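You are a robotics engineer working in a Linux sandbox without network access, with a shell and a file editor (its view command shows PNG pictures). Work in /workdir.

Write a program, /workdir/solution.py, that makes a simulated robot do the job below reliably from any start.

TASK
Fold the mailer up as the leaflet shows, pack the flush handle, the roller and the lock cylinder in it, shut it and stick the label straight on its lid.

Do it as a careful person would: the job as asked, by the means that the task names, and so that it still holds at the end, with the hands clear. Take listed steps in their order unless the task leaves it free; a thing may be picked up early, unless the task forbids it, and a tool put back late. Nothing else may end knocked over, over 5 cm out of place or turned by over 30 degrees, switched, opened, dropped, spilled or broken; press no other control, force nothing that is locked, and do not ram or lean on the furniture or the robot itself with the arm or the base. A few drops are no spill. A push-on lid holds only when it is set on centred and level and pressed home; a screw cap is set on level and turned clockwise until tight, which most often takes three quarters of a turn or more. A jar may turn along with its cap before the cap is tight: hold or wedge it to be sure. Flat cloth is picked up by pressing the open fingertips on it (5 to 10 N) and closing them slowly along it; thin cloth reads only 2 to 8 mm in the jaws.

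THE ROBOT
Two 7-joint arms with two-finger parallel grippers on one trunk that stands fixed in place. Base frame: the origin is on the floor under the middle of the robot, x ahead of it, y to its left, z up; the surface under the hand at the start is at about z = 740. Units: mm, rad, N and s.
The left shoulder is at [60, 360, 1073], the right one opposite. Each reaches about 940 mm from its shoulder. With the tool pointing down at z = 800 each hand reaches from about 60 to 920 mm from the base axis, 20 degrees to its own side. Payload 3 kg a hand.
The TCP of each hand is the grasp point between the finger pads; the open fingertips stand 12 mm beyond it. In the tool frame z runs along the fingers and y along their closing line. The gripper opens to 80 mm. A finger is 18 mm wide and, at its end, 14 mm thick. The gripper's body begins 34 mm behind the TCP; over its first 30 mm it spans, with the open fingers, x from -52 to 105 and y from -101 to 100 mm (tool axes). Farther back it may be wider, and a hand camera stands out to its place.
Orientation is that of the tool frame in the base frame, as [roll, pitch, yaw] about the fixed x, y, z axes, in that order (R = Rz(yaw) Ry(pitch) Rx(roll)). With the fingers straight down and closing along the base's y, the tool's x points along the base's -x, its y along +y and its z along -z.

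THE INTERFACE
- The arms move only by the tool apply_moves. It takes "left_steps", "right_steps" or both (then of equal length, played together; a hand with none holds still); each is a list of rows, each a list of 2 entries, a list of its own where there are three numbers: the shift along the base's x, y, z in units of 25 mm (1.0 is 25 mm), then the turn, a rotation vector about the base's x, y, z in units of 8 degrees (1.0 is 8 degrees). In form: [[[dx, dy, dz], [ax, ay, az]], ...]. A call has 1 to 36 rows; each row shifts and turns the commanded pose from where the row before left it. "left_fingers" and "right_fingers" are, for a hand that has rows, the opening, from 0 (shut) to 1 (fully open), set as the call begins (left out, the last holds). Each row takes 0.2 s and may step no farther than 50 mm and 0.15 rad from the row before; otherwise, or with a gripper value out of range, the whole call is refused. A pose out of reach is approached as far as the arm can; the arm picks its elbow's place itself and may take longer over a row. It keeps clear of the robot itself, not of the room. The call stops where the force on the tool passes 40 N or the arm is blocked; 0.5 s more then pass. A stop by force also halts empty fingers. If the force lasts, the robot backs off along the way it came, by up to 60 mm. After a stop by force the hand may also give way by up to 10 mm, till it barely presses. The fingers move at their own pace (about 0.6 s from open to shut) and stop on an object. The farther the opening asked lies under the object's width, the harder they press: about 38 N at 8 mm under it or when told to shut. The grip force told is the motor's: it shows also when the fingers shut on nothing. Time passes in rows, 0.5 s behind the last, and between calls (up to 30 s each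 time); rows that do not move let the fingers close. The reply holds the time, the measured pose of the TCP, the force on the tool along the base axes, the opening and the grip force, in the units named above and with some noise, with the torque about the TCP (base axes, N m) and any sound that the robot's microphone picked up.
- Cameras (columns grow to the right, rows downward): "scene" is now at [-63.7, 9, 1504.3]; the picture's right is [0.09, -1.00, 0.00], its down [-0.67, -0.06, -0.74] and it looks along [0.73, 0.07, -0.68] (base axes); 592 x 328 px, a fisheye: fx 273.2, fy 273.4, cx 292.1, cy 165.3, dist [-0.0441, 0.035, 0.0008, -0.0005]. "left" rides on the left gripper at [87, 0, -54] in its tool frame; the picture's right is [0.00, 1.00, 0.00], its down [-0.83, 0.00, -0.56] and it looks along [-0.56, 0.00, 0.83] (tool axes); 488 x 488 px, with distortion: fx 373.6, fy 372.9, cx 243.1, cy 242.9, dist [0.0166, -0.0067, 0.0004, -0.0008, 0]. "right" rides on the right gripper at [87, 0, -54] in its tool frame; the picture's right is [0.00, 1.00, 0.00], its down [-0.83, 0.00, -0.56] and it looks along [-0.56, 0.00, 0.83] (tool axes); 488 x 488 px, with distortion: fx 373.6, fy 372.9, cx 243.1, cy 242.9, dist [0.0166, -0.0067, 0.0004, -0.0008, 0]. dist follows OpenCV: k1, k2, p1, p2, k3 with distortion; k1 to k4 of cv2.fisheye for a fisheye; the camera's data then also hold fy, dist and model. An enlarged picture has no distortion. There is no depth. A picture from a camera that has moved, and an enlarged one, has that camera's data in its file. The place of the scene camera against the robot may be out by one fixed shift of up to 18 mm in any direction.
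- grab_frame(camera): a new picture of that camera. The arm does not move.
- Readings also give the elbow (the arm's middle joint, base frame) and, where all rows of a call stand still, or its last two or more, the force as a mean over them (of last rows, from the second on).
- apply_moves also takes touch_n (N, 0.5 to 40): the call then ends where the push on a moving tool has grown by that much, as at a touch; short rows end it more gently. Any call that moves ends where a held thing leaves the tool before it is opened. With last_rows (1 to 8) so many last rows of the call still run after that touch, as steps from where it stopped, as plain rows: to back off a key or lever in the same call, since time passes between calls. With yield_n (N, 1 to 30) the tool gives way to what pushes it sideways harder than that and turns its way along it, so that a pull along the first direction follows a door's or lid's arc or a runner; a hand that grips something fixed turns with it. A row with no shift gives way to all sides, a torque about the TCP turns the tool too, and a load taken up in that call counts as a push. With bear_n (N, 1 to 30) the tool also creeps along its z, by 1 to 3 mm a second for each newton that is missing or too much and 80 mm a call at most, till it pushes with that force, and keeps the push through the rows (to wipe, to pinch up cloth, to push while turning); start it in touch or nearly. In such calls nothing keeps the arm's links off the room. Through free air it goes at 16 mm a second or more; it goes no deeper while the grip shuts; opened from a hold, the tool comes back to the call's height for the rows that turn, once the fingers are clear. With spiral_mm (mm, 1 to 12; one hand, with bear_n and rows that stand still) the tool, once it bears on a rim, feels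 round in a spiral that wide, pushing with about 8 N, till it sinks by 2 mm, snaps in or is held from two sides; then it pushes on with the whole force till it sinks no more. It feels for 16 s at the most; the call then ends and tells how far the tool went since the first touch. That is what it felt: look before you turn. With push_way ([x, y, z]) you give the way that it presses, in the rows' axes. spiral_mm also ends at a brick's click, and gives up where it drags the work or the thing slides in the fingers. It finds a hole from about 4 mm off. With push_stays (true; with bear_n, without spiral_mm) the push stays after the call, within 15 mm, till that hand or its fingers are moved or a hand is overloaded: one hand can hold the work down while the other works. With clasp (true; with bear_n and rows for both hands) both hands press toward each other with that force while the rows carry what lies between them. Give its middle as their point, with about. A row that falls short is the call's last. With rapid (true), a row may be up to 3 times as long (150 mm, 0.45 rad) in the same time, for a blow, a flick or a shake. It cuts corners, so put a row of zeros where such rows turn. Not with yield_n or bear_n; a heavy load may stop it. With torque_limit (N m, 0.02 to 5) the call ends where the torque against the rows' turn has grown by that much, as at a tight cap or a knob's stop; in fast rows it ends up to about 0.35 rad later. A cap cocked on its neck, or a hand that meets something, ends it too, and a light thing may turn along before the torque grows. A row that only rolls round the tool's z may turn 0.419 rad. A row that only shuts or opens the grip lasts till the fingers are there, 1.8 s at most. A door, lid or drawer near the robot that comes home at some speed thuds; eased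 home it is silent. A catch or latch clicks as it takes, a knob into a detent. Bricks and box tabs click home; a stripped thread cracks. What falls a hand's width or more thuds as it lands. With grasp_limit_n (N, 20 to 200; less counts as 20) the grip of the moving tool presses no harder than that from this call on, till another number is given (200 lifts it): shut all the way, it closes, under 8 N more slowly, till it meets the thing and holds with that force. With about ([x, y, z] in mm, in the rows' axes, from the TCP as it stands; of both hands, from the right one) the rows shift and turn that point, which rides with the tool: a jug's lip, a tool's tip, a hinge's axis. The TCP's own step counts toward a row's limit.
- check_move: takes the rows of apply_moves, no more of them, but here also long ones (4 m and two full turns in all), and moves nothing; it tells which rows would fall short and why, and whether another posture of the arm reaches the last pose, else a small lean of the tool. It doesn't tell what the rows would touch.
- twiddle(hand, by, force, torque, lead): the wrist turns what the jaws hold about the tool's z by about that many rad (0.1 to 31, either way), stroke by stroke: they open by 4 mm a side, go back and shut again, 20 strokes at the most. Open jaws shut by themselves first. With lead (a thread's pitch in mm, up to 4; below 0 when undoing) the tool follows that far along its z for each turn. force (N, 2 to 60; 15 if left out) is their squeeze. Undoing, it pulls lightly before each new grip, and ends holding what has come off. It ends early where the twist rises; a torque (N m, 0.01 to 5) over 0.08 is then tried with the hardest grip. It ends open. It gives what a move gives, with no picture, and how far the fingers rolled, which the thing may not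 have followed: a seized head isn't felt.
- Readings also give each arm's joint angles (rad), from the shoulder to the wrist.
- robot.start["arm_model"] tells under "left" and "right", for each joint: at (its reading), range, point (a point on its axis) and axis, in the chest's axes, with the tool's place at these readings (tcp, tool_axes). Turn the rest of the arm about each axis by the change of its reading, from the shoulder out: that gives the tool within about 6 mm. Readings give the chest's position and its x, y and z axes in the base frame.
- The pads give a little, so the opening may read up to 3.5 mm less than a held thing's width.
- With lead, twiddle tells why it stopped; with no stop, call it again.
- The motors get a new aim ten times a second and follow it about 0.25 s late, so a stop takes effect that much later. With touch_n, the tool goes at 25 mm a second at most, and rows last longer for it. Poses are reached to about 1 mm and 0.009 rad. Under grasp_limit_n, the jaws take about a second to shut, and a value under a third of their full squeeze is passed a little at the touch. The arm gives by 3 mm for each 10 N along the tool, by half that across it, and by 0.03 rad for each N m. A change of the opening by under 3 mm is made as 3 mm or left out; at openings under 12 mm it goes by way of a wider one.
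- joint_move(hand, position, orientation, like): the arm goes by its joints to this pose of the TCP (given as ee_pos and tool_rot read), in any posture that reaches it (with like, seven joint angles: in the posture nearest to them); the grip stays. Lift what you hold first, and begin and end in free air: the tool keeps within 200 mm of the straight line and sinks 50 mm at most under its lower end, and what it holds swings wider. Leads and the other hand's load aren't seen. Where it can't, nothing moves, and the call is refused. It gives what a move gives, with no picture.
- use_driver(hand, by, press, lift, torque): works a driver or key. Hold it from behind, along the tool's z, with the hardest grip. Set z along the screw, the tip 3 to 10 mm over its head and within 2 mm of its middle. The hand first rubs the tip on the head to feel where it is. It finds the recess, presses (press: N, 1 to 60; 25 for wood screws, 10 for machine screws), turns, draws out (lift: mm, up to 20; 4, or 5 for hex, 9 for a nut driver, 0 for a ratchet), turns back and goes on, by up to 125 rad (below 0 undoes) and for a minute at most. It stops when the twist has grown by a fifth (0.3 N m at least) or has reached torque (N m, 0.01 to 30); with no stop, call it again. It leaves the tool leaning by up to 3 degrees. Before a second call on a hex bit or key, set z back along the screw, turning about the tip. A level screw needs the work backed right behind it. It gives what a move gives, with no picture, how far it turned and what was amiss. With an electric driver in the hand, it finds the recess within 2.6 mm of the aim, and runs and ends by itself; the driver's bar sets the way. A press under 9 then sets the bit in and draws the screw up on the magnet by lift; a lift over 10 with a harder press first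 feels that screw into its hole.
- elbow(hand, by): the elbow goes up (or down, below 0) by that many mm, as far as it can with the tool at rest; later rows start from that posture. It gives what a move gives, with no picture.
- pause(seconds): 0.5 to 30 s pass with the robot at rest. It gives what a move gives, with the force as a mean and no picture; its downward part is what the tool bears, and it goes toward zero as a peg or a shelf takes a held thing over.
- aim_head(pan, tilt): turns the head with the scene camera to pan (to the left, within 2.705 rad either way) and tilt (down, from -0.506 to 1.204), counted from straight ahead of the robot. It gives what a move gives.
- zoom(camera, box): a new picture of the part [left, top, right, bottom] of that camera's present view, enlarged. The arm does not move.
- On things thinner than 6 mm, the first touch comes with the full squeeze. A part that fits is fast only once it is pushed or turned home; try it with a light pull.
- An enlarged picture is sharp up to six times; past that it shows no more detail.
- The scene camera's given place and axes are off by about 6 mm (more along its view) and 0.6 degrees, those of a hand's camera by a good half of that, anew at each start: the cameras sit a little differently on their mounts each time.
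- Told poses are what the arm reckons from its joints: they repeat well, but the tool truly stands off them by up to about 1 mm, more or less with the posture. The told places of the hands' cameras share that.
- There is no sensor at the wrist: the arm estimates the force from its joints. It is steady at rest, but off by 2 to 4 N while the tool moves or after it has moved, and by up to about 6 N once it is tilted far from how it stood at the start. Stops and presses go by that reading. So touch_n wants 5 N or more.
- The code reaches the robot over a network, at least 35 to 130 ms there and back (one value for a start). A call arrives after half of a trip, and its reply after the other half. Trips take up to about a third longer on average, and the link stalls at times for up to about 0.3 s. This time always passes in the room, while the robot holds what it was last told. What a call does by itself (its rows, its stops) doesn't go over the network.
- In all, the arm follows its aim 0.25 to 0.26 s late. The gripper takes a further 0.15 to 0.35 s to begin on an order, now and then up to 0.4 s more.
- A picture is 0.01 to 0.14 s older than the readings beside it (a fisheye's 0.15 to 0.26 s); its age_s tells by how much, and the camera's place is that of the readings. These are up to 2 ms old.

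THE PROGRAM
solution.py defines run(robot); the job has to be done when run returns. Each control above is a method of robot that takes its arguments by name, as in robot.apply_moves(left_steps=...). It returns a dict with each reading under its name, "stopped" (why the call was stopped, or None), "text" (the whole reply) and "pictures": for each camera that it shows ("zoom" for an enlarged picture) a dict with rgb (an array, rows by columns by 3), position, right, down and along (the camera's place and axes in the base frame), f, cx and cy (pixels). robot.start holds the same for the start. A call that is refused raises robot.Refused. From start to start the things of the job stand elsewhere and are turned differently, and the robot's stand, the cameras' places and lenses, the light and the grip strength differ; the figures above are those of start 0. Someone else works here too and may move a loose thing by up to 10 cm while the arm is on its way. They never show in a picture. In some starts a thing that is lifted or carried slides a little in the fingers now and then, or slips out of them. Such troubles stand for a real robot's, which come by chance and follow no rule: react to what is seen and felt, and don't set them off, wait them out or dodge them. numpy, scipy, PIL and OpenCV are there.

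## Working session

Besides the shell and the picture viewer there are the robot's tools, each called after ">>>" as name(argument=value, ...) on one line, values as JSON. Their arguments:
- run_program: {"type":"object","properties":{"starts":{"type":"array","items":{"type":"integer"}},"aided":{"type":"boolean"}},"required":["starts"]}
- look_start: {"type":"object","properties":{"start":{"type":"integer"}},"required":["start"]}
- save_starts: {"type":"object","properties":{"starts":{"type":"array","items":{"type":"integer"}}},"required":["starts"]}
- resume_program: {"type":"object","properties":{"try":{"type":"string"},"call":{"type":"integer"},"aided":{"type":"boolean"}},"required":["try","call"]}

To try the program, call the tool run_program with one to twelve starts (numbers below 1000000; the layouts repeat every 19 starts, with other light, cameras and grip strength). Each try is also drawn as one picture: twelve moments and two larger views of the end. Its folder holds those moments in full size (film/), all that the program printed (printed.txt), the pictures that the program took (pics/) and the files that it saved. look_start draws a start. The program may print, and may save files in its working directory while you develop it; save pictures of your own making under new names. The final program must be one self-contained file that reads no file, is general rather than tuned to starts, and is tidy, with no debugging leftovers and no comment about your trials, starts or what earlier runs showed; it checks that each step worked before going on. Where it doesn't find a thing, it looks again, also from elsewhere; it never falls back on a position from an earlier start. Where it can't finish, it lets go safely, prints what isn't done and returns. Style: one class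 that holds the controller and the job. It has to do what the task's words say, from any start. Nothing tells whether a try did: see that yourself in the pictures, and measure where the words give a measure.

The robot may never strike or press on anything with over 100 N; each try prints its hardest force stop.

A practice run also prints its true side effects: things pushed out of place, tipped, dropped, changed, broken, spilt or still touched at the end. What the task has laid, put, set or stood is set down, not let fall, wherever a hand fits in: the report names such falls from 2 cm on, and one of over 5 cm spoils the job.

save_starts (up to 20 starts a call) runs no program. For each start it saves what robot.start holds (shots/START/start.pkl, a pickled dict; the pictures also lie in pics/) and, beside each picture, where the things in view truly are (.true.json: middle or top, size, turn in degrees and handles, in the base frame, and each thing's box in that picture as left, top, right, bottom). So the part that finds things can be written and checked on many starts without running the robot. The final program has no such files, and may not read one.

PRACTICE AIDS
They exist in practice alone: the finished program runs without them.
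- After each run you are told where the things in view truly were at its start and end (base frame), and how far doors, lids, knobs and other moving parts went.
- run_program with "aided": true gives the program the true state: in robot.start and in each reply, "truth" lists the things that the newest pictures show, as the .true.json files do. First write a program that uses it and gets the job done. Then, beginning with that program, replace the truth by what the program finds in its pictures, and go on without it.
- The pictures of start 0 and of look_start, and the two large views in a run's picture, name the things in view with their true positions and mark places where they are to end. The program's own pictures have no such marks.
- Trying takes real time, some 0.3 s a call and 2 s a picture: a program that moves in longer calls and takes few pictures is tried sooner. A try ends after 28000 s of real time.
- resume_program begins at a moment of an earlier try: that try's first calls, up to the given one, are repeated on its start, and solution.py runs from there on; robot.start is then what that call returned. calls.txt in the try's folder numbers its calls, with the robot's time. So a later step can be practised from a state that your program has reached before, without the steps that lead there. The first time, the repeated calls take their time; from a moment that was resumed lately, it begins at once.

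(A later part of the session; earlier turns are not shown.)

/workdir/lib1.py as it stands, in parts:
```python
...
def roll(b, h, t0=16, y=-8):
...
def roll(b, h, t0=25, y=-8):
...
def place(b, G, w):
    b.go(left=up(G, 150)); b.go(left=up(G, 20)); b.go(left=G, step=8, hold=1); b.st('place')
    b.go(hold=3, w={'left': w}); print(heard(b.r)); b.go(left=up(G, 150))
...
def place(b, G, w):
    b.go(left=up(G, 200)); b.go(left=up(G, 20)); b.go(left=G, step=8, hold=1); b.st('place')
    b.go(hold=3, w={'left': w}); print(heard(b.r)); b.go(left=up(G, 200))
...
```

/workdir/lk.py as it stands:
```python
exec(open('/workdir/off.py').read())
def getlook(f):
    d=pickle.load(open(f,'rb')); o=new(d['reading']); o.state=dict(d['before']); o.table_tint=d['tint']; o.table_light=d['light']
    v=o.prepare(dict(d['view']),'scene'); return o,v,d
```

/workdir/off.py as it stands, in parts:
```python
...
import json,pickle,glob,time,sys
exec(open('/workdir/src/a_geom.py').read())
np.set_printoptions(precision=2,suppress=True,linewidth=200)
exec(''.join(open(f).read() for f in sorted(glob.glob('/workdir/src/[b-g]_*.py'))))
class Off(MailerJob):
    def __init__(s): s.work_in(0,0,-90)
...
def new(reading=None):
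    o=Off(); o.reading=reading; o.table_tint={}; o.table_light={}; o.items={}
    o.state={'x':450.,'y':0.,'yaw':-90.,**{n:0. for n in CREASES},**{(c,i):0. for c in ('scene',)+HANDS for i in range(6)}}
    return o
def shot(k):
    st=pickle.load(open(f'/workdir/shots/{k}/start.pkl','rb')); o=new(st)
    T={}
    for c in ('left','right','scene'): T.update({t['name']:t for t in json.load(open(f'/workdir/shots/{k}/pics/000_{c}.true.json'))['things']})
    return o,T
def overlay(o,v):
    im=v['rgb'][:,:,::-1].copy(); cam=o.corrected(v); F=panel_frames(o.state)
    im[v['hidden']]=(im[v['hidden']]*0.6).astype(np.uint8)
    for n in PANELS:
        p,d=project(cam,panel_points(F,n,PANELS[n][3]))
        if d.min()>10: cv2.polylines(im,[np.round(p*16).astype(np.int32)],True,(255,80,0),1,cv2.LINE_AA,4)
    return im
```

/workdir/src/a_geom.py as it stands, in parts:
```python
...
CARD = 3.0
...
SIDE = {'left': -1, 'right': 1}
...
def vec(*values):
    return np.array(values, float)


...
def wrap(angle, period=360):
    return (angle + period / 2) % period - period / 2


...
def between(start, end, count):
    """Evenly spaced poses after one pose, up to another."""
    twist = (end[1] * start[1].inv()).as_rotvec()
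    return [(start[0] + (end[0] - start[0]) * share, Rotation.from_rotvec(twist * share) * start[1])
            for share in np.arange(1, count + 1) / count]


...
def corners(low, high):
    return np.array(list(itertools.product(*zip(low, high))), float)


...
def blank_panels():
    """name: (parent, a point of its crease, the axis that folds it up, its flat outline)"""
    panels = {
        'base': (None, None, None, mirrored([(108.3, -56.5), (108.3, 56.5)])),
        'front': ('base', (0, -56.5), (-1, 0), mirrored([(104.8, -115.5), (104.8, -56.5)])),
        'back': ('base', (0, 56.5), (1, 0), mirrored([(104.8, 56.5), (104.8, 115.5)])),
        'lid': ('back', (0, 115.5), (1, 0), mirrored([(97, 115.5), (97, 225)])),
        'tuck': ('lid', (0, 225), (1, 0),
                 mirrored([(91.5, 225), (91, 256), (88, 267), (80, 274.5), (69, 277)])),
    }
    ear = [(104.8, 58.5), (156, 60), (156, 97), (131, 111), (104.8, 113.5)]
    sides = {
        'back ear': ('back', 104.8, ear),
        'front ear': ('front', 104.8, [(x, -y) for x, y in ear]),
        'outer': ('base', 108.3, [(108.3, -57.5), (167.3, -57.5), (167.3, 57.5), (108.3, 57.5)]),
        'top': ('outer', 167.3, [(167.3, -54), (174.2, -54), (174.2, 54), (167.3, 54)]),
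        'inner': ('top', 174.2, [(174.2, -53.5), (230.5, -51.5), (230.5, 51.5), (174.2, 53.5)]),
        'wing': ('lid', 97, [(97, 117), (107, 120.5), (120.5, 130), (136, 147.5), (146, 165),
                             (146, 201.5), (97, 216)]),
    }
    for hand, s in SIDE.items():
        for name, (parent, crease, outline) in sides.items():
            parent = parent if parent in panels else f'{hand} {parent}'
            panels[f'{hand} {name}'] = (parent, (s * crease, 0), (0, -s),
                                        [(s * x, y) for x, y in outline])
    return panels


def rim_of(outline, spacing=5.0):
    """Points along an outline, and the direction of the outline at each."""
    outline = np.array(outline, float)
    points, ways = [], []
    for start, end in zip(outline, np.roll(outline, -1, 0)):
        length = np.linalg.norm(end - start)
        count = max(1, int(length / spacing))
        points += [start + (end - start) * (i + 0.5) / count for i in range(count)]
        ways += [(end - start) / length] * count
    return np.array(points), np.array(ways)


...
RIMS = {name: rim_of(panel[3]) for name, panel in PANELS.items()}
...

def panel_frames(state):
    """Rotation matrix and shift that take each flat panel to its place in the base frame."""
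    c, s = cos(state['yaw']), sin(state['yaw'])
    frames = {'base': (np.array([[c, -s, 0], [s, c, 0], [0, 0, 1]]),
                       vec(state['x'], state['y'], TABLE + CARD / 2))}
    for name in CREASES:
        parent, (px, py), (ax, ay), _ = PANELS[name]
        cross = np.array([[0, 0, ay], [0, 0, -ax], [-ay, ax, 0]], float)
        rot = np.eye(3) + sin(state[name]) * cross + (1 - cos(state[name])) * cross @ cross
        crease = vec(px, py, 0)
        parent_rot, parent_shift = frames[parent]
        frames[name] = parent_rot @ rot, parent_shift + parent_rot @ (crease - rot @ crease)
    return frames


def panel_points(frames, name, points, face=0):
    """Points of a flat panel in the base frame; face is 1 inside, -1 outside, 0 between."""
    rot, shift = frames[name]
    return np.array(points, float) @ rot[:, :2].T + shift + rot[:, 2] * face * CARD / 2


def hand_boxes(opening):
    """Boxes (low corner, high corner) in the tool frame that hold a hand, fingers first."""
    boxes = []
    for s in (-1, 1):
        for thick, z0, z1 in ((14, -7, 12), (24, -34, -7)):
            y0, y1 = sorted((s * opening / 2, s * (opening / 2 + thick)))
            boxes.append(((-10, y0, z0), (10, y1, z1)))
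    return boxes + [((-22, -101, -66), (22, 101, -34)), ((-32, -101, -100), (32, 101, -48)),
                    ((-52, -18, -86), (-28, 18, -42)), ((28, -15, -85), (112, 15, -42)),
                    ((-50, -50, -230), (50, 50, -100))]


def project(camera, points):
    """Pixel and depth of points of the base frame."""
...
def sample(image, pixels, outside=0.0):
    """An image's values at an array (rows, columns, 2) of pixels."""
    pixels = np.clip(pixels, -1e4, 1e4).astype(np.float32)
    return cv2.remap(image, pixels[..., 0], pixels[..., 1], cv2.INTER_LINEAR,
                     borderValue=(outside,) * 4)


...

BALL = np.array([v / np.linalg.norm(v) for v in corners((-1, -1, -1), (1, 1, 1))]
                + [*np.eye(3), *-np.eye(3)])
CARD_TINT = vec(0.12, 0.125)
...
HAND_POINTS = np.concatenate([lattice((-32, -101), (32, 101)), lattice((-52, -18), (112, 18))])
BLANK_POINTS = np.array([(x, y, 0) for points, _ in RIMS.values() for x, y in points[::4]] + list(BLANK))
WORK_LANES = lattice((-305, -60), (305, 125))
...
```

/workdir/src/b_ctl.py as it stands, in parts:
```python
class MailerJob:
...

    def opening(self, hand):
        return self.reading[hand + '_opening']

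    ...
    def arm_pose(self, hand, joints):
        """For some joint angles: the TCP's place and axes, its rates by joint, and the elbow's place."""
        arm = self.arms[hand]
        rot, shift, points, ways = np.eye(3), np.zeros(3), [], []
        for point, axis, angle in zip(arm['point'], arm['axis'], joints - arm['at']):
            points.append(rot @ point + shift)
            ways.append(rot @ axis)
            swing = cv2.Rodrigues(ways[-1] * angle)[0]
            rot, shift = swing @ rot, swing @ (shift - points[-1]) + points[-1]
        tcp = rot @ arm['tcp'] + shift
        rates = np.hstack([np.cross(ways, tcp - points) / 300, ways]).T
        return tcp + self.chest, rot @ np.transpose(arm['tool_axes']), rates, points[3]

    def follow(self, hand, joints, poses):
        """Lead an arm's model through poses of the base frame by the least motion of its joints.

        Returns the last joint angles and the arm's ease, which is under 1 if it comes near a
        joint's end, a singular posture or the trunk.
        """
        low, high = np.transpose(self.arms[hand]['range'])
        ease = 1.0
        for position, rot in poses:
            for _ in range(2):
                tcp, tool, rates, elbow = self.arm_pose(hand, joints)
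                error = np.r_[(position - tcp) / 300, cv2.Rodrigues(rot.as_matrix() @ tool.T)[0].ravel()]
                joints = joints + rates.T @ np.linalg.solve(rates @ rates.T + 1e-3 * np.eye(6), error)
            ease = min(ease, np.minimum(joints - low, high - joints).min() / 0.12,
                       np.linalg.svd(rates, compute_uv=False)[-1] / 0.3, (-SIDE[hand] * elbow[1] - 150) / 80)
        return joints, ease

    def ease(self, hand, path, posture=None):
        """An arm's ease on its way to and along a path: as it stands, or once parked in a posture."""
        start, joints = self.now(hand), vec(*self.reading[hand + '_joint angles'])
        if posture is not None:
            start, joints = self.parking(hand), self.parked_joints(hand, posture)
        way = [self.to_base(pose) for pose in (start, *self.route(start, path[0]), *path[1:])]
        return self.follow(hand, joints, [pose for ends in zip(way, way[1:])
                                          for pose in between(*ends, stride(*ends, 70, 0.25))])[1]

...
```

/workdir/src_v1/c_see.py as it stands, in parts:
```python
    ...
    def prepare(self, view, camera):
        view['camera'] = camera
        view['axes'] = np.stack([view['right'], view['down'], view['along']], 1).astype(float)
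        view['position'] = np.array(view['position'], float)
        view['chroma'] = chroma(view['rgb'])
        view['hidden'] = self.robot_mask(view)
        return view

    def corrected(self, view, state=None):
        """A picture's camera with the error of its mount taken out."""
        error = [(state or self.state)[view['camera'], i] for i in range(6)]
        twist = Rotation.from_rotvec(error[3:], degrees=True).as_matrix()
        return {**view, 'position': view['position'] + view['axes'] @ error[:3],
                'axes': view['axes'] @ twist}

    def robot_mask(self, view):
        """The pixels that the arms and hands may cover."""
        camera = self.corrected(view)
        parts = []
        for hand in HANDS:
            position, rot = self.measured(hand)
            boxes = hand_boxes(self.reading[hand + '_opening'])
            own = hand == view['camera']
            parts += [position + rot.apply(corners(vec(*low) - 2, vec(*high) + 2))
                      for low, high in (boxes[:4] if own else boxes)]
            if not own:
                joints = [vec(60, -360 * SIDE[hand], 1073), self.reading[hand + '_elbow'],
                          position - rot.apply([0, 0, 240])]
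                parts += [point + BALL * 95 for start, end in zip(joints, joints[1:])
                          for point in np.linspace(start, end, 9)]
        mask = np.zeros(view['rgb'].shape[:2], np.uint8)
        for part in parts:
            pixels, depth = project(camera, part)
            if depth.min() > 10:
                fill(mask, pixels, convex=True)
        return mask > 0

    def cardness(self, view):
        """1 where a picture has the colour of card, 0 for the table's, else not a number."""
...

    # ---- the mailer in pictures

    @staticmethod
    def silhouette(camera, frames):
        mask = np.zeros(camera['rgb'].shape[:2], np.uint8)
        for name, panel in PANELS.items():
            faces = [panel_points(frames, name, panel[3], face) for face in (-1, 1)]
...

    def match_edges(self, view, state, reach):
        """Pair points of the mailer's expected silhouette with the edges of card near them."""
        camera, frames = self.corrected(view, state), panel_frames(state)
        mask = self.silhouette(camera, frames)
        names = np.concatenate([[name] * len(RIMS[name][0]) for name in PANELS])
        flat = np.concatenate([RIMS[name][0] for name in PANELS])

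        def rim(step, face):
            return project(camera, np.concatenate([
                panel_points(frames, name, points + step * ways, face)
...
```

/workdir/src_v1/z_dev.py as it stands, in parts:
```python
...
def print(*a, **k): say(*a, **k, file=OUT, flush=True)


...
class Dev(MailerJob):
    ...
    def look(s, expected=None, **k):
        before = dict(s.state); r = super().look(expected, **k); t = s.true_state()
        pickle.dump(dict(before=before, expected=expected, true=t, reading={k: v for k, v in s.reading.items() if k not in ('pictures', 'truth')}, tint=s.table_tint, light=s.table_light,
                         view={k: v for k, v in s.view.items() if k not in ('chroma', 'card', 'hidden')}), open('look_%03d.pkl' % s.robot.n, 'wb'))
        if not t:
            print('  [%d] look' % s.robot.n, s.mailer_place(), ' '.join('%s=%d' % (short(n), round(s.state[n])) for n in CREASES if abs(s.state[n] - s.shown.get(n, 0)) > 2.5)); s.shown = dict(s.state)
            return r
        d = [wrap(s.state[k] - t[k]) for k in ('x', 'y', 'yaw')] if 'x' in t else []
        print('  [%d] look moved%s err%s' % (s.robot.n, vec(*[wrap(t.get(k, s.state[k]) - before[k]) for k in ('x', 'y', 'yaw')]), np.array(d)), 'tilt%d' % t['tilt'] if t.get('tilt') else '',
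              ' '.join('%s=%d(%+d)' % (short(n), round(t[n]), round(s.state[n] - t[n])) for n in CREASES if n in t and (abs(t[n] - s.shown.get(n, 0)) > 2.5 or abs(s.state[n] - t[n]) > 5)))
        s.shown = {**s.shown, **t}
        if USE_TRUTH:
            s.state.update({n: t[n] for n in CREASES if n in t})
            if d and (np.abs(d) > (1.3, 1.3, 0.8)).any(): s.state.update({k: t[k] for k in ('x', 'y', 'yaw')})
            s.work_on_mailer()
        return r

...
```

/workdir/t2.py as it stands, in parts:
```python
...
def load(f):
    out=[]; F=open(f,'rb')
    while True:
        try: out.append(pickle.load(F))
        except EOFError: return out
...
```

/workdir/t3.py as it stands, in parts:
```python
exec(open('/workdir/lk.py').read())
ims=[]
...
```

View /workdir/v/a.png

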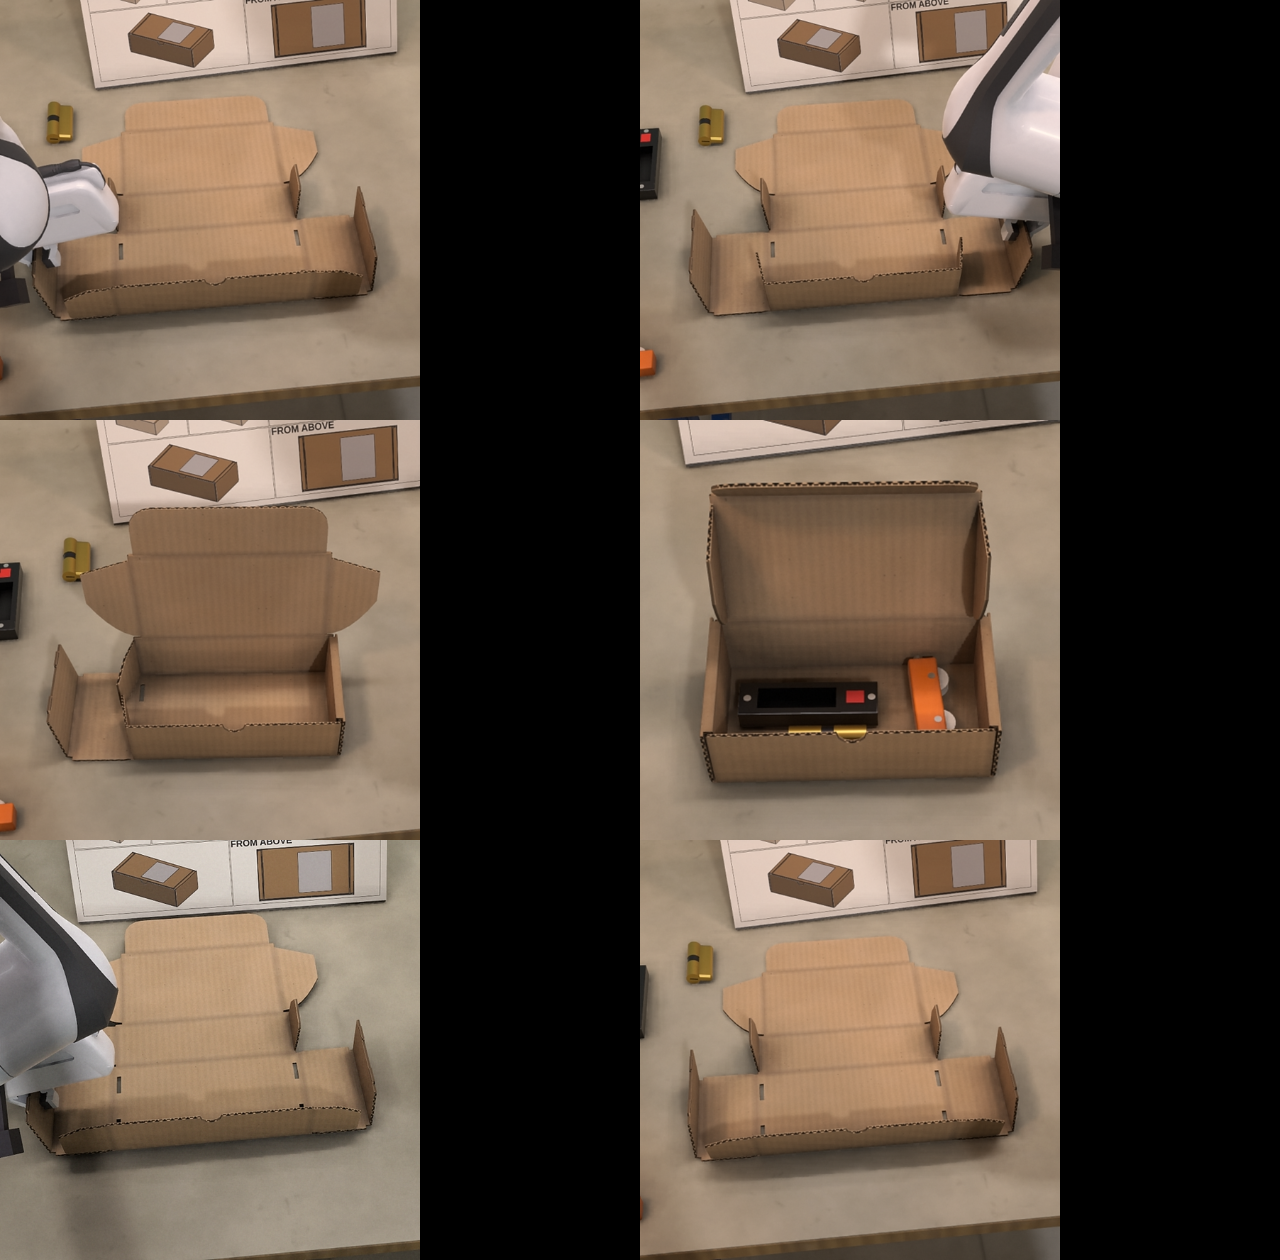

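```bash
cd /workdir && python3 - <<'E'
s=open('src/a_geom.py').read()
a=s.index('def rim_of'); b=s.index('def panel_frames')
s=s[:a]+'''def rim_of(panels, spacing=5.0):
    """Points along the cut edges of all panels: each one's panel, place, and way outward."""
    names, points, outs = [], [], []
    for name, (_, _, _, outline) in panels.items():
        outline = np.array(outline, float)
        for start, end in zip(outline, np.roll(outline, -1, 0)):
            length = np.linalg.norm(end - start)
            out = (end - start)[::-1] * (1, -1) / length
            count = max(1, int(length / spacing))
            names += [name] * count
            points += [start + (end - start) * (i + 0.5) / count for i in range(count)]
            outs += [out * np.sign(out @ (start - outline.mean(0)))] * count
    return np.array(names), np.array(points), np.array(outs)


def inside(outline, points, margin=0.0):
    """Whether points lie within a convex outline, by a margin."""
    outline = np.array(outline, float)
    inward = (np.roll(outline, -1, 0) - outline)[:, ::-1] * (1, -1)
    inward /= np.linalg.norm(inward, axis=1, keepdims=True)
    inward *= np.sign(inward[0] @ (outline.mean(0) - outline[0]))
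    return (points @ inward.T - (outline * inward).sum(1)).min(1) > margin


PANELS = blank_panels()
CREASES = [name for name in PANELS if name != 'base']
RIM_PANELS, RIM_POINTS, RIM_OUTS = rim_of(PANELS)
CUT = ~np.any([inside(panel[3], RIM_POINTS + 0.5 * RIM_OUTS) for panel in PANELS.values()], 0)
BLANK = np.array([(x, y, 0) for panel in PANELS.values() for x, y in panel[3]])


'''+s[b:]
a=s.index('def panel_points'); b=s.index('def hand_boxes')
s=s[:a]+'''def panel_points(frames, name, points, face=0):
    """Points of a flat panel in the base frame; face is 1 inside, -1 outside, 0 between."""
    rot, shift = frames[name]
    return np.array(points, float) @ rot[:, :2].T + shift + rot[:, 2] * face * CARD / 2


def rim_points(frames, face=0, offsets=0.0):
    """All points of the panels' rims in the base frame, maybe offset within their panels."""
    rots, shifts = (np.array(values)[RIM_INDEX] for values in zip(*(frames[name] for name in PANELS)))
    flat = np.column_stack([RIM_POINTS + offsets, np.broadcast_to(face * CARD / 2, len(RIM_POINTS))])
    return np.einsum('nij,nj->ni', rots, flat) + shifts


'''+s[b:]
s=s.replace("CUT = ~np.any","RIM_INDEX = np.array([list(PANELS).index(name) for name in RIM_PANELS])\nCUT = ~np.any")
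s=s.replace("BLANK_POINTS = np.array([(x, y, 0) for points, _ in RIMS.values() for x, y in points[::4]] + list(BLANK))","BLANK_POINTS = np.array([(x, y, 0) for x, y in RIM_POINTS[::4]] + list(BLANK))")
s=s.replace('"""Points along the cut edges of all panels:','"""Points along the rims of all panels:')
open('src/a_geom.py','w').write(s)

s=open('src/c_see.py').read()
a=s.index('    def match_edges')
s=s[:a]+'''    def darkness(self, view):
        """How much each pixel lies on a thin dark line, as the card's flutes are where cut."""
        if 'dark' not in view:
            dip = cv2.morphologyEx(view['chroma'][..., 2], cv2.MORPH_BLACKHAT, np.ones((9, 9)))
            dip = cv2.GaussianBlur(np.clip((dip - 0.08) / 0.4, 0, 1), (0, 0), 1)
            view['dark'] = np.where(view['hidden'], np.nan, dip).astype(np.float32)
        return view['dark']

    @staticmethod
    def flutes_in_sight(eye, frames):
        """Which rim points lie on cuts across the flutes that face the eye, unhidden by any panel."""
        points = rim_points(frames)
        rays = eye - points
        facing = ((rim_points(frames, 0, RIM_OUTS) - points) * rays).sum(1) / np.linalg.norm(rays, axis=1)
        rows = np.flatnonzero(CUT & (np.abs(RIM_OUTS[:, 1]) > 0.6) & (facing > 0.4))
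        for name, (rot, shift) in frames.items():
            start, ray = (points[rows] - shift) @ rot, rays[rows] @ rot
            share = -start[:, 2] / (ray[:, 2] + 1e-9)
            hit = (start + share[:, None] * ray)[:, :2]
            rows = rows[~((share > 0.004) & inside(PANELS[name][3], hit, -2))]
        return rows

    def match_edges(self, view, state, reach):
        """Pair points of the mailer's silhouette and of its dark cuts with such edges near them."""
        camera, frames = self.corrected(view, state), panel_frames(state)
        (inner, depth), (outer, _), (ahead, _) = (
            project(camera, rim_points(frames, *values)) for values in ((1,), (-1,), (1, RIM_OUTS[:, ::-1] * (1, -1))))
        across = (ahead - inner)[:, ::-1] * (1, -1)
        across /= np.linalg.norm(across, axis=1, keepdims=True) + 1e-9
        rows, normal = np.tile(np.arange(len(inner)), 2), np.concatenate([across, -across])
        face = np.where(((inner - outer)[rows] * normal).sum(1) > 0, 1, -1)
        pixel = np.where(face[:, None] > 0, inner[rows], outer[rows])
        beyond = sample(self.silhouette(camera, frames), pixel[:, None] + normal[:, None] * vec(2.5, 4.5)[:, None], 1)
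        cuts = self.flutes_in_sight(camera['position'], frames) if view['camera'] == 'scene' else rows[:0]
        keep = (beyond.max(1) == 0) & (depth[rows] > 30)
        rows, normal, face, pixel = (np.concatenate([values[keep], more]) for values, more in (
            (rows, cuts), (normal, across[cuts]), (face, 0 * cuts), (pixel, (inner + outer)[cuts] / 2)))
        if not len(rows):
            return None
        scale = camera['f'] / depth[rows]
        span = int(np.ceil(reach * np.median(scale))) + 1
        offsets = np.arange(-span, span + 1.0)
        line = pixel[:, None] + normal[:, None] * offsets[:, None]
        fall = sum(weight * sign * sample(self.cardness(view), line - normal[:, None] * sign * k, np.nan)
                   for k, weight in ((1, 0.4), (2, 0.4), (3, 0.2)) for sign in (1, -1))
        along = normal[:, None, ::-1] * (1, -1) * scale[:, None, None]
        dark = sum(sample(self.darkness(view), line + along * k, np.nan) for k in (-2.5, 0, 2.5)) / 2
        strength = np.where(face[:, None] == 0, dark, fall)
        seen = np.isfinite(strength[:, span])
        strength = np.nan_to_num(strength)
        peak = np.clip((strength * (1 - 0.3 * (offsets / span) ** 2)).argmax(1), 1, 2 * span - 1)
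        low, top, high = (strength[np.arange(len(peak)), peak + k] for k in (-1, 0, 1))
        found = (top > 0.4) & (top >= np.maximum(low, high)) & (np.minimum(low, high) > 0)
        shift = offsets[peak] + 0.5 * (high - low) / np.maximum(2 * top - low - high, 1e-3)
        return {'view': view, 'rows': rows[found], 'face': face[found], 'seen': rows[seen],
                'normal': normal[found] / scale[found, None], 'pixel': (pixel + normal * shift[:, None])[found]}

    def edge_errors(self, matches, state):
        """How far, in mm, each matched point lies off its edge."""
        frames, errors = panel_frames(state), []
        middle = rim_points(frames)
        inward = rim_points(frames, 1) - middle
        for match in matches:
            points = middle[match['rows']] + inward[match['rows']] * match['face'][:, None]
            pixels = project(self.corrected(match['view'], state), points)[0]
            errors.append(((pixels - match['pixel']) * match['normal']).sum(1))
        return np.concatenate(errors)

    def fit(self, views, doubt, reaches=(10, 6, 3, 2)):
        """Fit the values named in doubt (name: likely error) to the edges in some pictures.

        Returns the panels of the rim points that were met, and of all those in sight.
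        """
        keys, spread = list(doubt), np.array(list(doubt.values()), float)
        state, change = dict(self.state), np.zeros(len(keys))

        def changed(by):
            return {**self.state, **{k: self.state[k] + v for k, v in zip(keys, by * spread)}}

        for reach in reaches:
            matches = [m for m in (self.match_edges(view, state, reach) for view in views) if m]
            if sum(len(m['rows']) for m in matches) < 10:
                return RIM_PANELS[:0], RIM_PANELS
            errors = self.edge_errors(matches, state)
            slopes = np.stack([(self.edge_errors(matches, changed(change + step)) - errors) / 0.01
                               for step in 0.01 * np.eye(len(keys))], 1)
            step = np.zeros(len(keys))
            for width in np.geomspace(reach, reach / 4, 6):
                weights = 0.5 / (1 + ((errors + slopes @ step) / width) ** 2) ** 2
                information = slopes.T @ (slopes * weights[:, None]) + np.eye(len(keys))
                step = -np.linalg.solve(information, slopes.T @ (weights * errors) + change)
            change = change + step
            state = changed(change)
        self.state = state
        matched, seen = (RIM_PANELS[np.concatenate([m[key] for m in matches])] for key in ('rows', 'seen'))
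        return matched[np.abs(errors + slopes @ step) < 1.8], seen

    def agreement(self, view, state):
        """How well a picture bears out a state, as an area in square mm."""
        camera, frames = self.corrected(view), panel_frames(state)
        pixels, depth = project(camera, rim_points(frames))
        card = np.nansum(2 * self.cardness(view)[self.silhouette(camera, frames) > 0] - 1)
        dark = sample(self.darkness(view), pixels[None], np.nan)[0, self.flutes_in_sight(camera['position'], frames)]
        return card * (depth.mean() / camera['f']) ** 2 + 150 * np.nansum(dark - 0.15)

    def scan(self, view, name):
        """Try all angles of a crease, and take another if the picture clearly asks for it."""
        now = self.state[name]
        angles = now + np.arange(-200, 201, 4 if name != 'lid' else 2)
        angles = angles[(angles > (-100 if name == 'lid' else -5)) & (angles < 112) | (angles == now)]
        self.state[name] = max(angles, key=lambda angle: self.agreement(view, {**self.state, name: angle})
                               - 2.5 * abs(angle - now) - 100 * (angle != now))
        return abs(self.state[name] - now)

    def measure(self, view, changed=()):
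        """Fit the mailer's place and creases to a picture; returns the share of its edges met."""
        doubt = {'x': 5, 'y': 5, 'yaw': 2, **{name: 8 if name in changed else 3 for name in CREASES}}
        before = dict(self.state)
        met, seen = self.fit([view], doubt)
        unsure = [name for name in CREASES
                  if name in changed or (met == name).sum() < 0.6 * (seen == name).sum() - 1]
        moved = [name for name in unsure if self.scan(view, name)]
        if moved:
            self.state.update({key: before[key] for key in doubt if key in CREASES and key not in moved})
            met, seen = self.fit([view], doubt, (6, 3, 2))
        return len(met) / max(len(seen), 1)
'''
s=s.replace('''    # ---- the mailer in pictures
''','''    # ---- the mailer in pictures

    def mailer_points(self):
        frames = panel_frames(self.state)
        return np.concatenate([panel_points(frames, name, panel[3]) for name, panel in PANELS.items()])
''')
open('src/c_see.py','w').write(s)
E
cat > t4.py <<'E'
exec(open('/workdir/lk.py').read())
def short(n): return n.replace('left ', 'L').replace('right ', 'R').replace('front ear', 'fe').replace('back ear', 'be')
files=[f for f in sorted(glob.glob('runs/08[1-8]*/look_*.pkl'))]
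for f in files:
    o,v,d=getlook(f); t=d['true']
    if 'x' not in t: continue
    o.state.update(d['expected'] or {}); t0=time.time(); sh=o.measure(v,d['expected'] or ())
    print(f[5:8],f[14:16],f[-7:-4],'%.2f %.1fs'%(sh,time.time()-t0),np.array([wrap(o.state[k]-t[k]) for k in('x','y','yaw')]).round(1),'T' if t['tilt'] else '',' '.join('%s=%d(%+d)'%(short(n),t[n],round(o.state[n]-t[n])) for n in CREASES if n in t and abs(o.state[n]-t[n])>3.5))
E
python3 t4.py
```

```text
081 8/ 145 0.89 0.4s [-1.  -0.8  0.1]  
081 8/ 159 0.87 0.3s [-0.8 -0.1  0.3]  
081 8/ 175 0.86 0.3s [-0.8 -0.6  0.3]  
081 8/ 188 0.92 0.2s [-1.4 -0.8  0.3]  
081 8/ 203 0.92 0.6s [-0.8 -0.6 -0.1]  Linner=72(+7)
081 8/ 217 0.90 0.2s [-1.1 -1.3 -0.1]  
081 8/ 232 0.90 0.3s [-0.4 -1.2  0.4]  Rinner=71(+10)
081 8/ 242 0.81 0.5s [-1.  -0.4  0.4]  Rwing=1(+89)
081 8/ 272 0.85 0.7s [-0.7 -0.4  0.8]  Rtop=86(+4)
081 8/ 305 0.56 0.7s [-0.6 -1.9 -0.4]  back=89(-87) lid=-1(+4) Rwing=1(+100)
083 8/ 315 0.57 0.9s [-0.7 -1.5 -0.2]  back=90(-40) tuck=67(-27)
083 8/ 323 0.78 0.4s [-0.3 -1.3  0.7]  
083 8/ 327 0.84 0.1s [-0.5 -0.9 -0.3]  
083 8/ 338 0.78 0.4s [-0.1 -0.6 -0.1]  
083 8/ 342 0.87 0.1s [-0.4 -1.2  0.2]  
083 8/ 360 0.85 0.1s [-0.4 -1.4  0.1]  
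083 8/ 378 0.86 0.1s [-0.4 -1.2 -0.3]  
083 8/ 395 0.88 0.1s [-0.2 -1.  -0.3]  
083 8/ 397 0.86 0.1s [-0.3 -1.  -0.3]  
083 8/ 411 0.88 0.6s [-0.8 -1.1 -0.1]  
084 8/ 454 0.62 1.1s [11.8 -1.9 -0.1]  Ltop=86(+14) Rtop=85(+16)
085 8/ 436 0.82 0.6s [-0.5 -1.3 -0.3]  
085 8/ 459 0.85 0.5s [-0.1 -1.8 -0.1]  
086 8/ 437 0.80 0.5s [-0.6 -1.5  0.6]  
087 0/ 015 0.92 0.1s [ 0.5 -0.1  0.1]  
087 0/ 054 0.94 0.1s [ 0.6 -0.3  0. ]  
087 1/ 015 0.89 0.1s [ 0.4 -0.7 -0.3]  
087 1/ 033 0.91 0.1s [ 0.4 -0.8 -0.3]  
087 1/ 044 0.91 0.1s [ 0.7 -1.1  0.1]  
087 12 015 0.91 0.1s [-0.2 -0.7  0. ]  
087 12 048 0.90 0.1s [-0.3 -0.7 -0. ]  
087 12 059 0.86 0.2s [-0.1 -0.6  0.3]  
087 12 071 0.93 0.1s [ 0.2 -0.8 -0.3]  
087 12 085 0.92 0.2s [ 0.3  0.8 -0.2]  
087 12 101 0.90 0.2s [-0.2 -1.1  0.4]  Rinner=83(+4)
087 12 117 0.73 0.6s [0.4 0.4 0.2] T Ltop=-1(+8) Rtop=-1(+10) Rinner=92(-7)
087 12 131 0.71 0.4s [-1.   0.7 -0.6] T 
087 12 147 0.71 0.5s [-0.1  1.  -0.5] T 
087 12 160 0.68 1.0s [ 9.1 -1.2 -0.5] T 
087 12 175 0.68 0.7s [ 2.9 -0.1 -1.2] T back=7(-6) Lbe=12(+74) Linner=77(+12) Lwing=0(+89)
087 12 189 0.57 0.3s [ 8.3 -0.9 -0.5] T 
087 12 204 0.67 0.5s [6.5 1.3 0.1] T front=77(+6) back=7(-6) Rwing=0(+87)
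087 2/ 015 0.87 0.1s [ 0.2  0.3 -0.3]  
087 2/ 063 0.87 0.1s [ 0.1  0.3 -0.3]  
087 2/ 073 0.93 0.1s [ 0.4 -1.   0.2]  
087 2/ 087 0.93 0.2s [ 0.4 -0.1  0.3]  
087 2/ 103 0.92 0.2s [ 0.9 -1.1 -0.5]  Rinner=83(+5)
087 2/ 119 0.86 0.3s [ 1.6 -0.1 -0.2]  
087 2/ 133 0.89 0.2s [ 0.5  0.4 -0.1]  
087 2/ 149 0.87 0.2s [ 0.5  0.3 -0.4]  
087 2/ 161 0.88 0.2s [ 0.8 -0.1 -0.3]  
087 2/ 176 0.86 0.3s [ 0.6  0.2 -0.4]  Linner=72(+8)
087 2/ 190 0.93 0.1s [ 0.3 -0.1 -0.3]  
087 2/ 205 0.91 0.1s [ 1.3 -1.3 -0.3]  Rtop=5(-4) Rinner=72(+10)
087 2/ 215 0.79 0.3s [ 1.6 -0.7 -0.5]  Rwing=1(+65)
087 2/ 247 0.68 0.4s [ 1.2 -0.1  0.2]  Rtop=83(+6)
087 2/ 277 0.59 0.6s [ 1.3 -2.1  0.1]  back=89(-78) Rinner=95(-6) Rwing=1(+100)
087 2/ 288 0.68 0.6s [ 0.7 -1.1  0.4]  Rwing=1(+96)
087 2/ 296 0.72 0.4s [ 0.7 -1.5  0.2]  Rwing=1(+96)
087 2/ 300 0.88 0.1s [ 0.7 -1.4  0.1]  
087 2/ 311 0.82 0.3s [ 0.4 -0.3 -0.2]  Louter=89(+20)
087 2/ 315 0.88 0.1s [ 0.2 -1.6  0.1]  
087 2/ 332 0.88 0.1s [ 0.1 -0.7  0.1]  
087 2/ 349 0.87 0.1s [ 0.6 -0.4  0.3]  
087 2/ 366 0.88 0.1s [ 1.1 -0.5  0.3]  
087 2/ 380 0.85 0.5s [ 0.6 -1.6  0.3]  
087 2/ 390 0.85 0.5s [ 0.8 -1.5 -0.4]  
087 3/ 015 0.89 0.1s [ 1.  -0.7 -0.2]  
088 12 147 0.73 0.7s [-0.2  0.7  0.2] T Ltop=-1(+9) Rtop=-1(+10) Rinner=92(-7)
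```

```bash
cd /workdir && cat > t3.py <<'E'
exec(open('/workdir/lk.py').read())
ims=[]
for f in sys.argv[1:]:
    o,v,d=getlook(f'runs/{f}.pkl')
    o.state.update({k:x for k,x in d['true'].items() if k!='tilt'})
    a=overlay(o,v); c=np.nan_to_num(o.cardness(v),nan=0.5); k=np.nan_to_num(o.darkness(v))
    b=np.uint8(np.dstack([c*200,c*200,np.maximum(c*200*(1-k),0)])); b[...,1]=np.uint8(np.maximum(b[...,1],k*255))
    cam=o.corrected(v); F=panel_frames(o.state); P=project(cam,rim_points(F))[0]
    for r in o.flutes_in_sight(cam['position'],F): cv2.circle(b,tuple(np.round(P[r]).astype(int)),1,(0,0,255),-1)
    ims.append(np.vstack([a,b]))
cv2.imwrite('v/a.png',cv2.resize(np.hstack(ims),None,fx=0.85,fy=0.85))
E
python3 t3.py 081_start8/look_305 087_start2/look_296 084_start8/look_454
```

```text
(no output)
```

View /workdir/v/a.png

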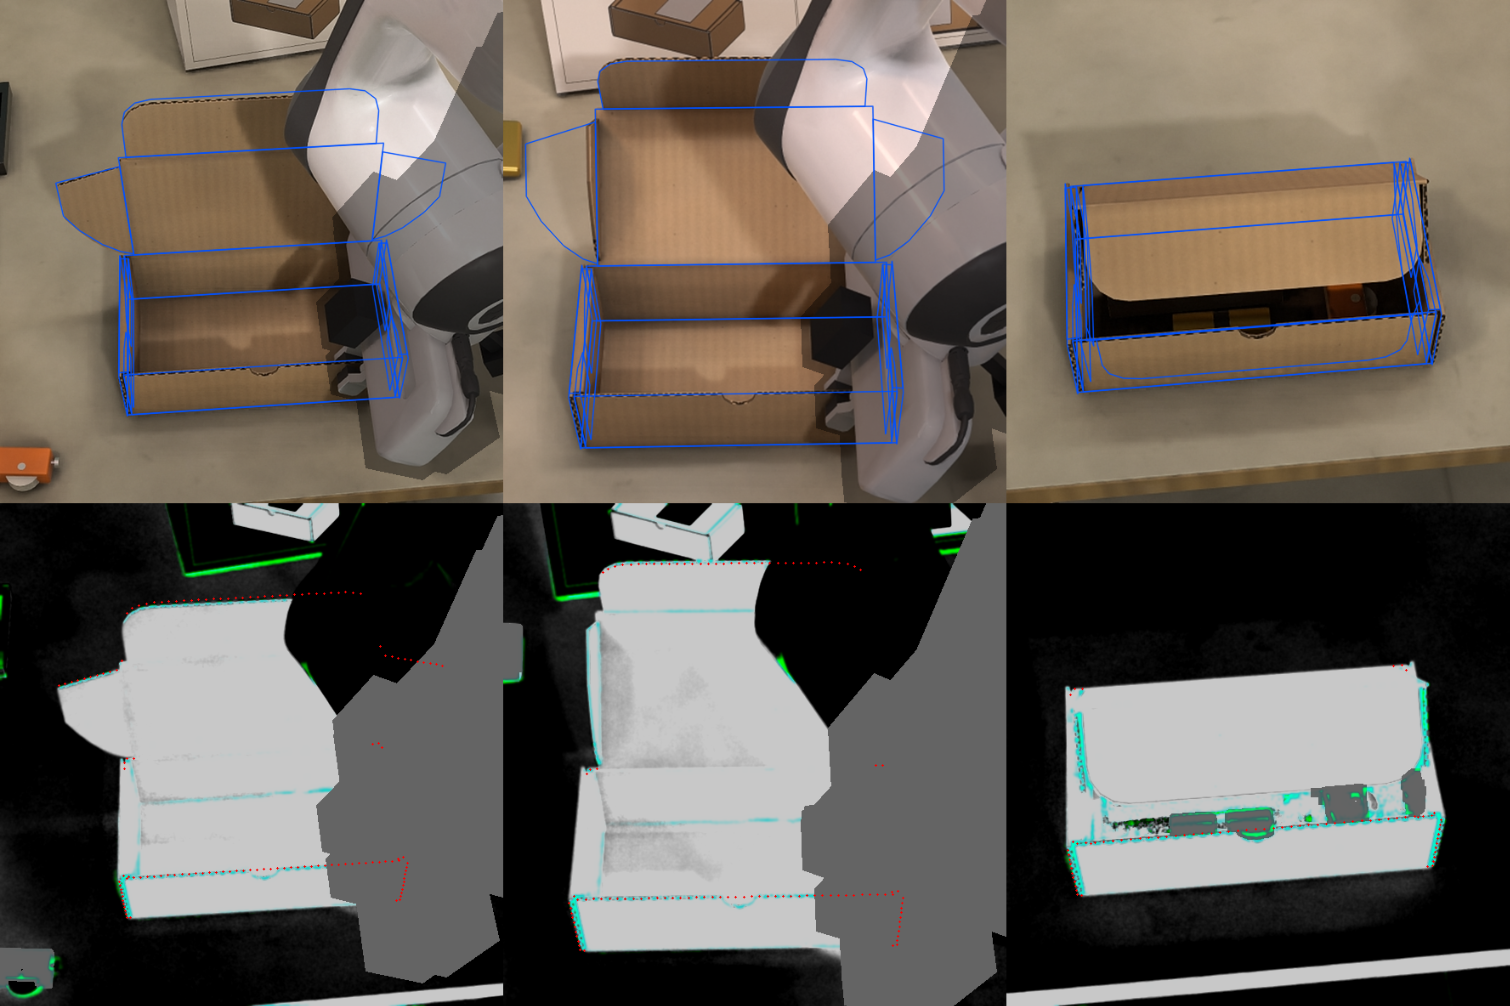

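```bash
cd /workdir && python3 - <<'E'
s=open('src/b_ctl.py').read()
s=s.replace('''"""For some joint angles: the TCP's place and axes, its rates by joint, and the elbow's place."""''','''"""For some joint angles: the TCP's place and axes, its rates by joint, and the joints' places."""''')
s=s.replace("np.transpose(arm['tool_axes']), rates, points[3]","np.transpose(arm['tool_axes']), rates, points + self.chest")
s=s.replace("tcp, tool, rates, elbow = self.arm_pose","tcp, tool, rates, points = self.arm_pose").replace("(-SIDE[hand] * elbow[1] - 150)","(-SIDE[hand] * points[3, 1] - 150)")
s=s.replace("vec(*self.reading[hand + '_joint angles'])","self.joints(hand)")
s=s.replace('''    def opening(self, hand):''','''    def joints(self, hand):
        return vec(*self.reading[hand + '_joint angles'])

    def opening(self, hand):''')
open('src/b_ctl.py','w').write(s)
s=open('src/c_see.py').read()
a=s.index("                joints = [vec(60"); b=s.index("        mask = np.zeros(view['rgb']")
s=s[:a]+'''                _, _, rates, joints = self.arm_pose(hand, self.joints(hand))
                elbow, wrist = (np.outer((-1, 1), rates[3:, i]) for i in (3, 5))
                links = [(joints[0], joints[2], 75), (*joints[3] + 60 * elbow, 68), (joints[3], joints[5], 72),
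                         (joints[5] + 75 * SIDE[hand] * wrist[1], (joints[3] + joints[5]) / 2, 58),
                         (joints[5], position - rot.apply([0, 0, 207]), 60),
                         (*position - rot.apply([[0, 0, 240], [0, 0, 130]]), 56)]
                parts += [np.concatenate([start + BALL * radius, end + BALL * radius]) for start, end, radius in links]
'''+s[b:]
open('src/c_see.py','w').write(s)
s=open('off.py').read()
s=s.replace("o=Off(); o.reading=reading;","o=Off(); o.arms=ARMS; o.chest=vec(0,0,1073); o.reading=reading;").replace("class Off(","ARMS=pickle.load(open('/workdir/shots/8/start.pkl','rb'))['arm_model']\nclass Off(")
open('off.py','w').write(s)
s=open('src/a_geom.py').read()
s=s.replace('''BALL = np.array([v / np.linalg.norm(v) for v in corners((-1, -1, -1), (1, 1, 1))]
                + [*np.eye(3), *-np.eye(3)])''','''BALL = np.array([v / np.linalg.norm(v) for v in itertools.product((-1, 0, 1), repeat=3) if any(v)])''')
open('src/a_geom.py','w').write(s)
E
cat > t5.py <<'E'
exec(open('/workdir/lk.py').read())
ims=[]
for f in ('081_start8/look_305','087_start2/look_311','087_start2/look_176','087_start2/look_205'):
    o,v,d=getlook(f'runs/{f}.pkl'); ims.append(cv2.resize(overlay(o,v),(444,444)))
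row=[]
for k in (1,3):
    o,T=shot(k); v=o.prepare(dict(o.reading['pictures']['scene']),'scene'); row.append(cv2.resize(overlay(o,v),(888,492)))
cv2.imwrite('v/a.png',np.vstack([np.hstack(ims),np.hstack(row)]))
E
python3 t5.py
```

```text
(no output)
```

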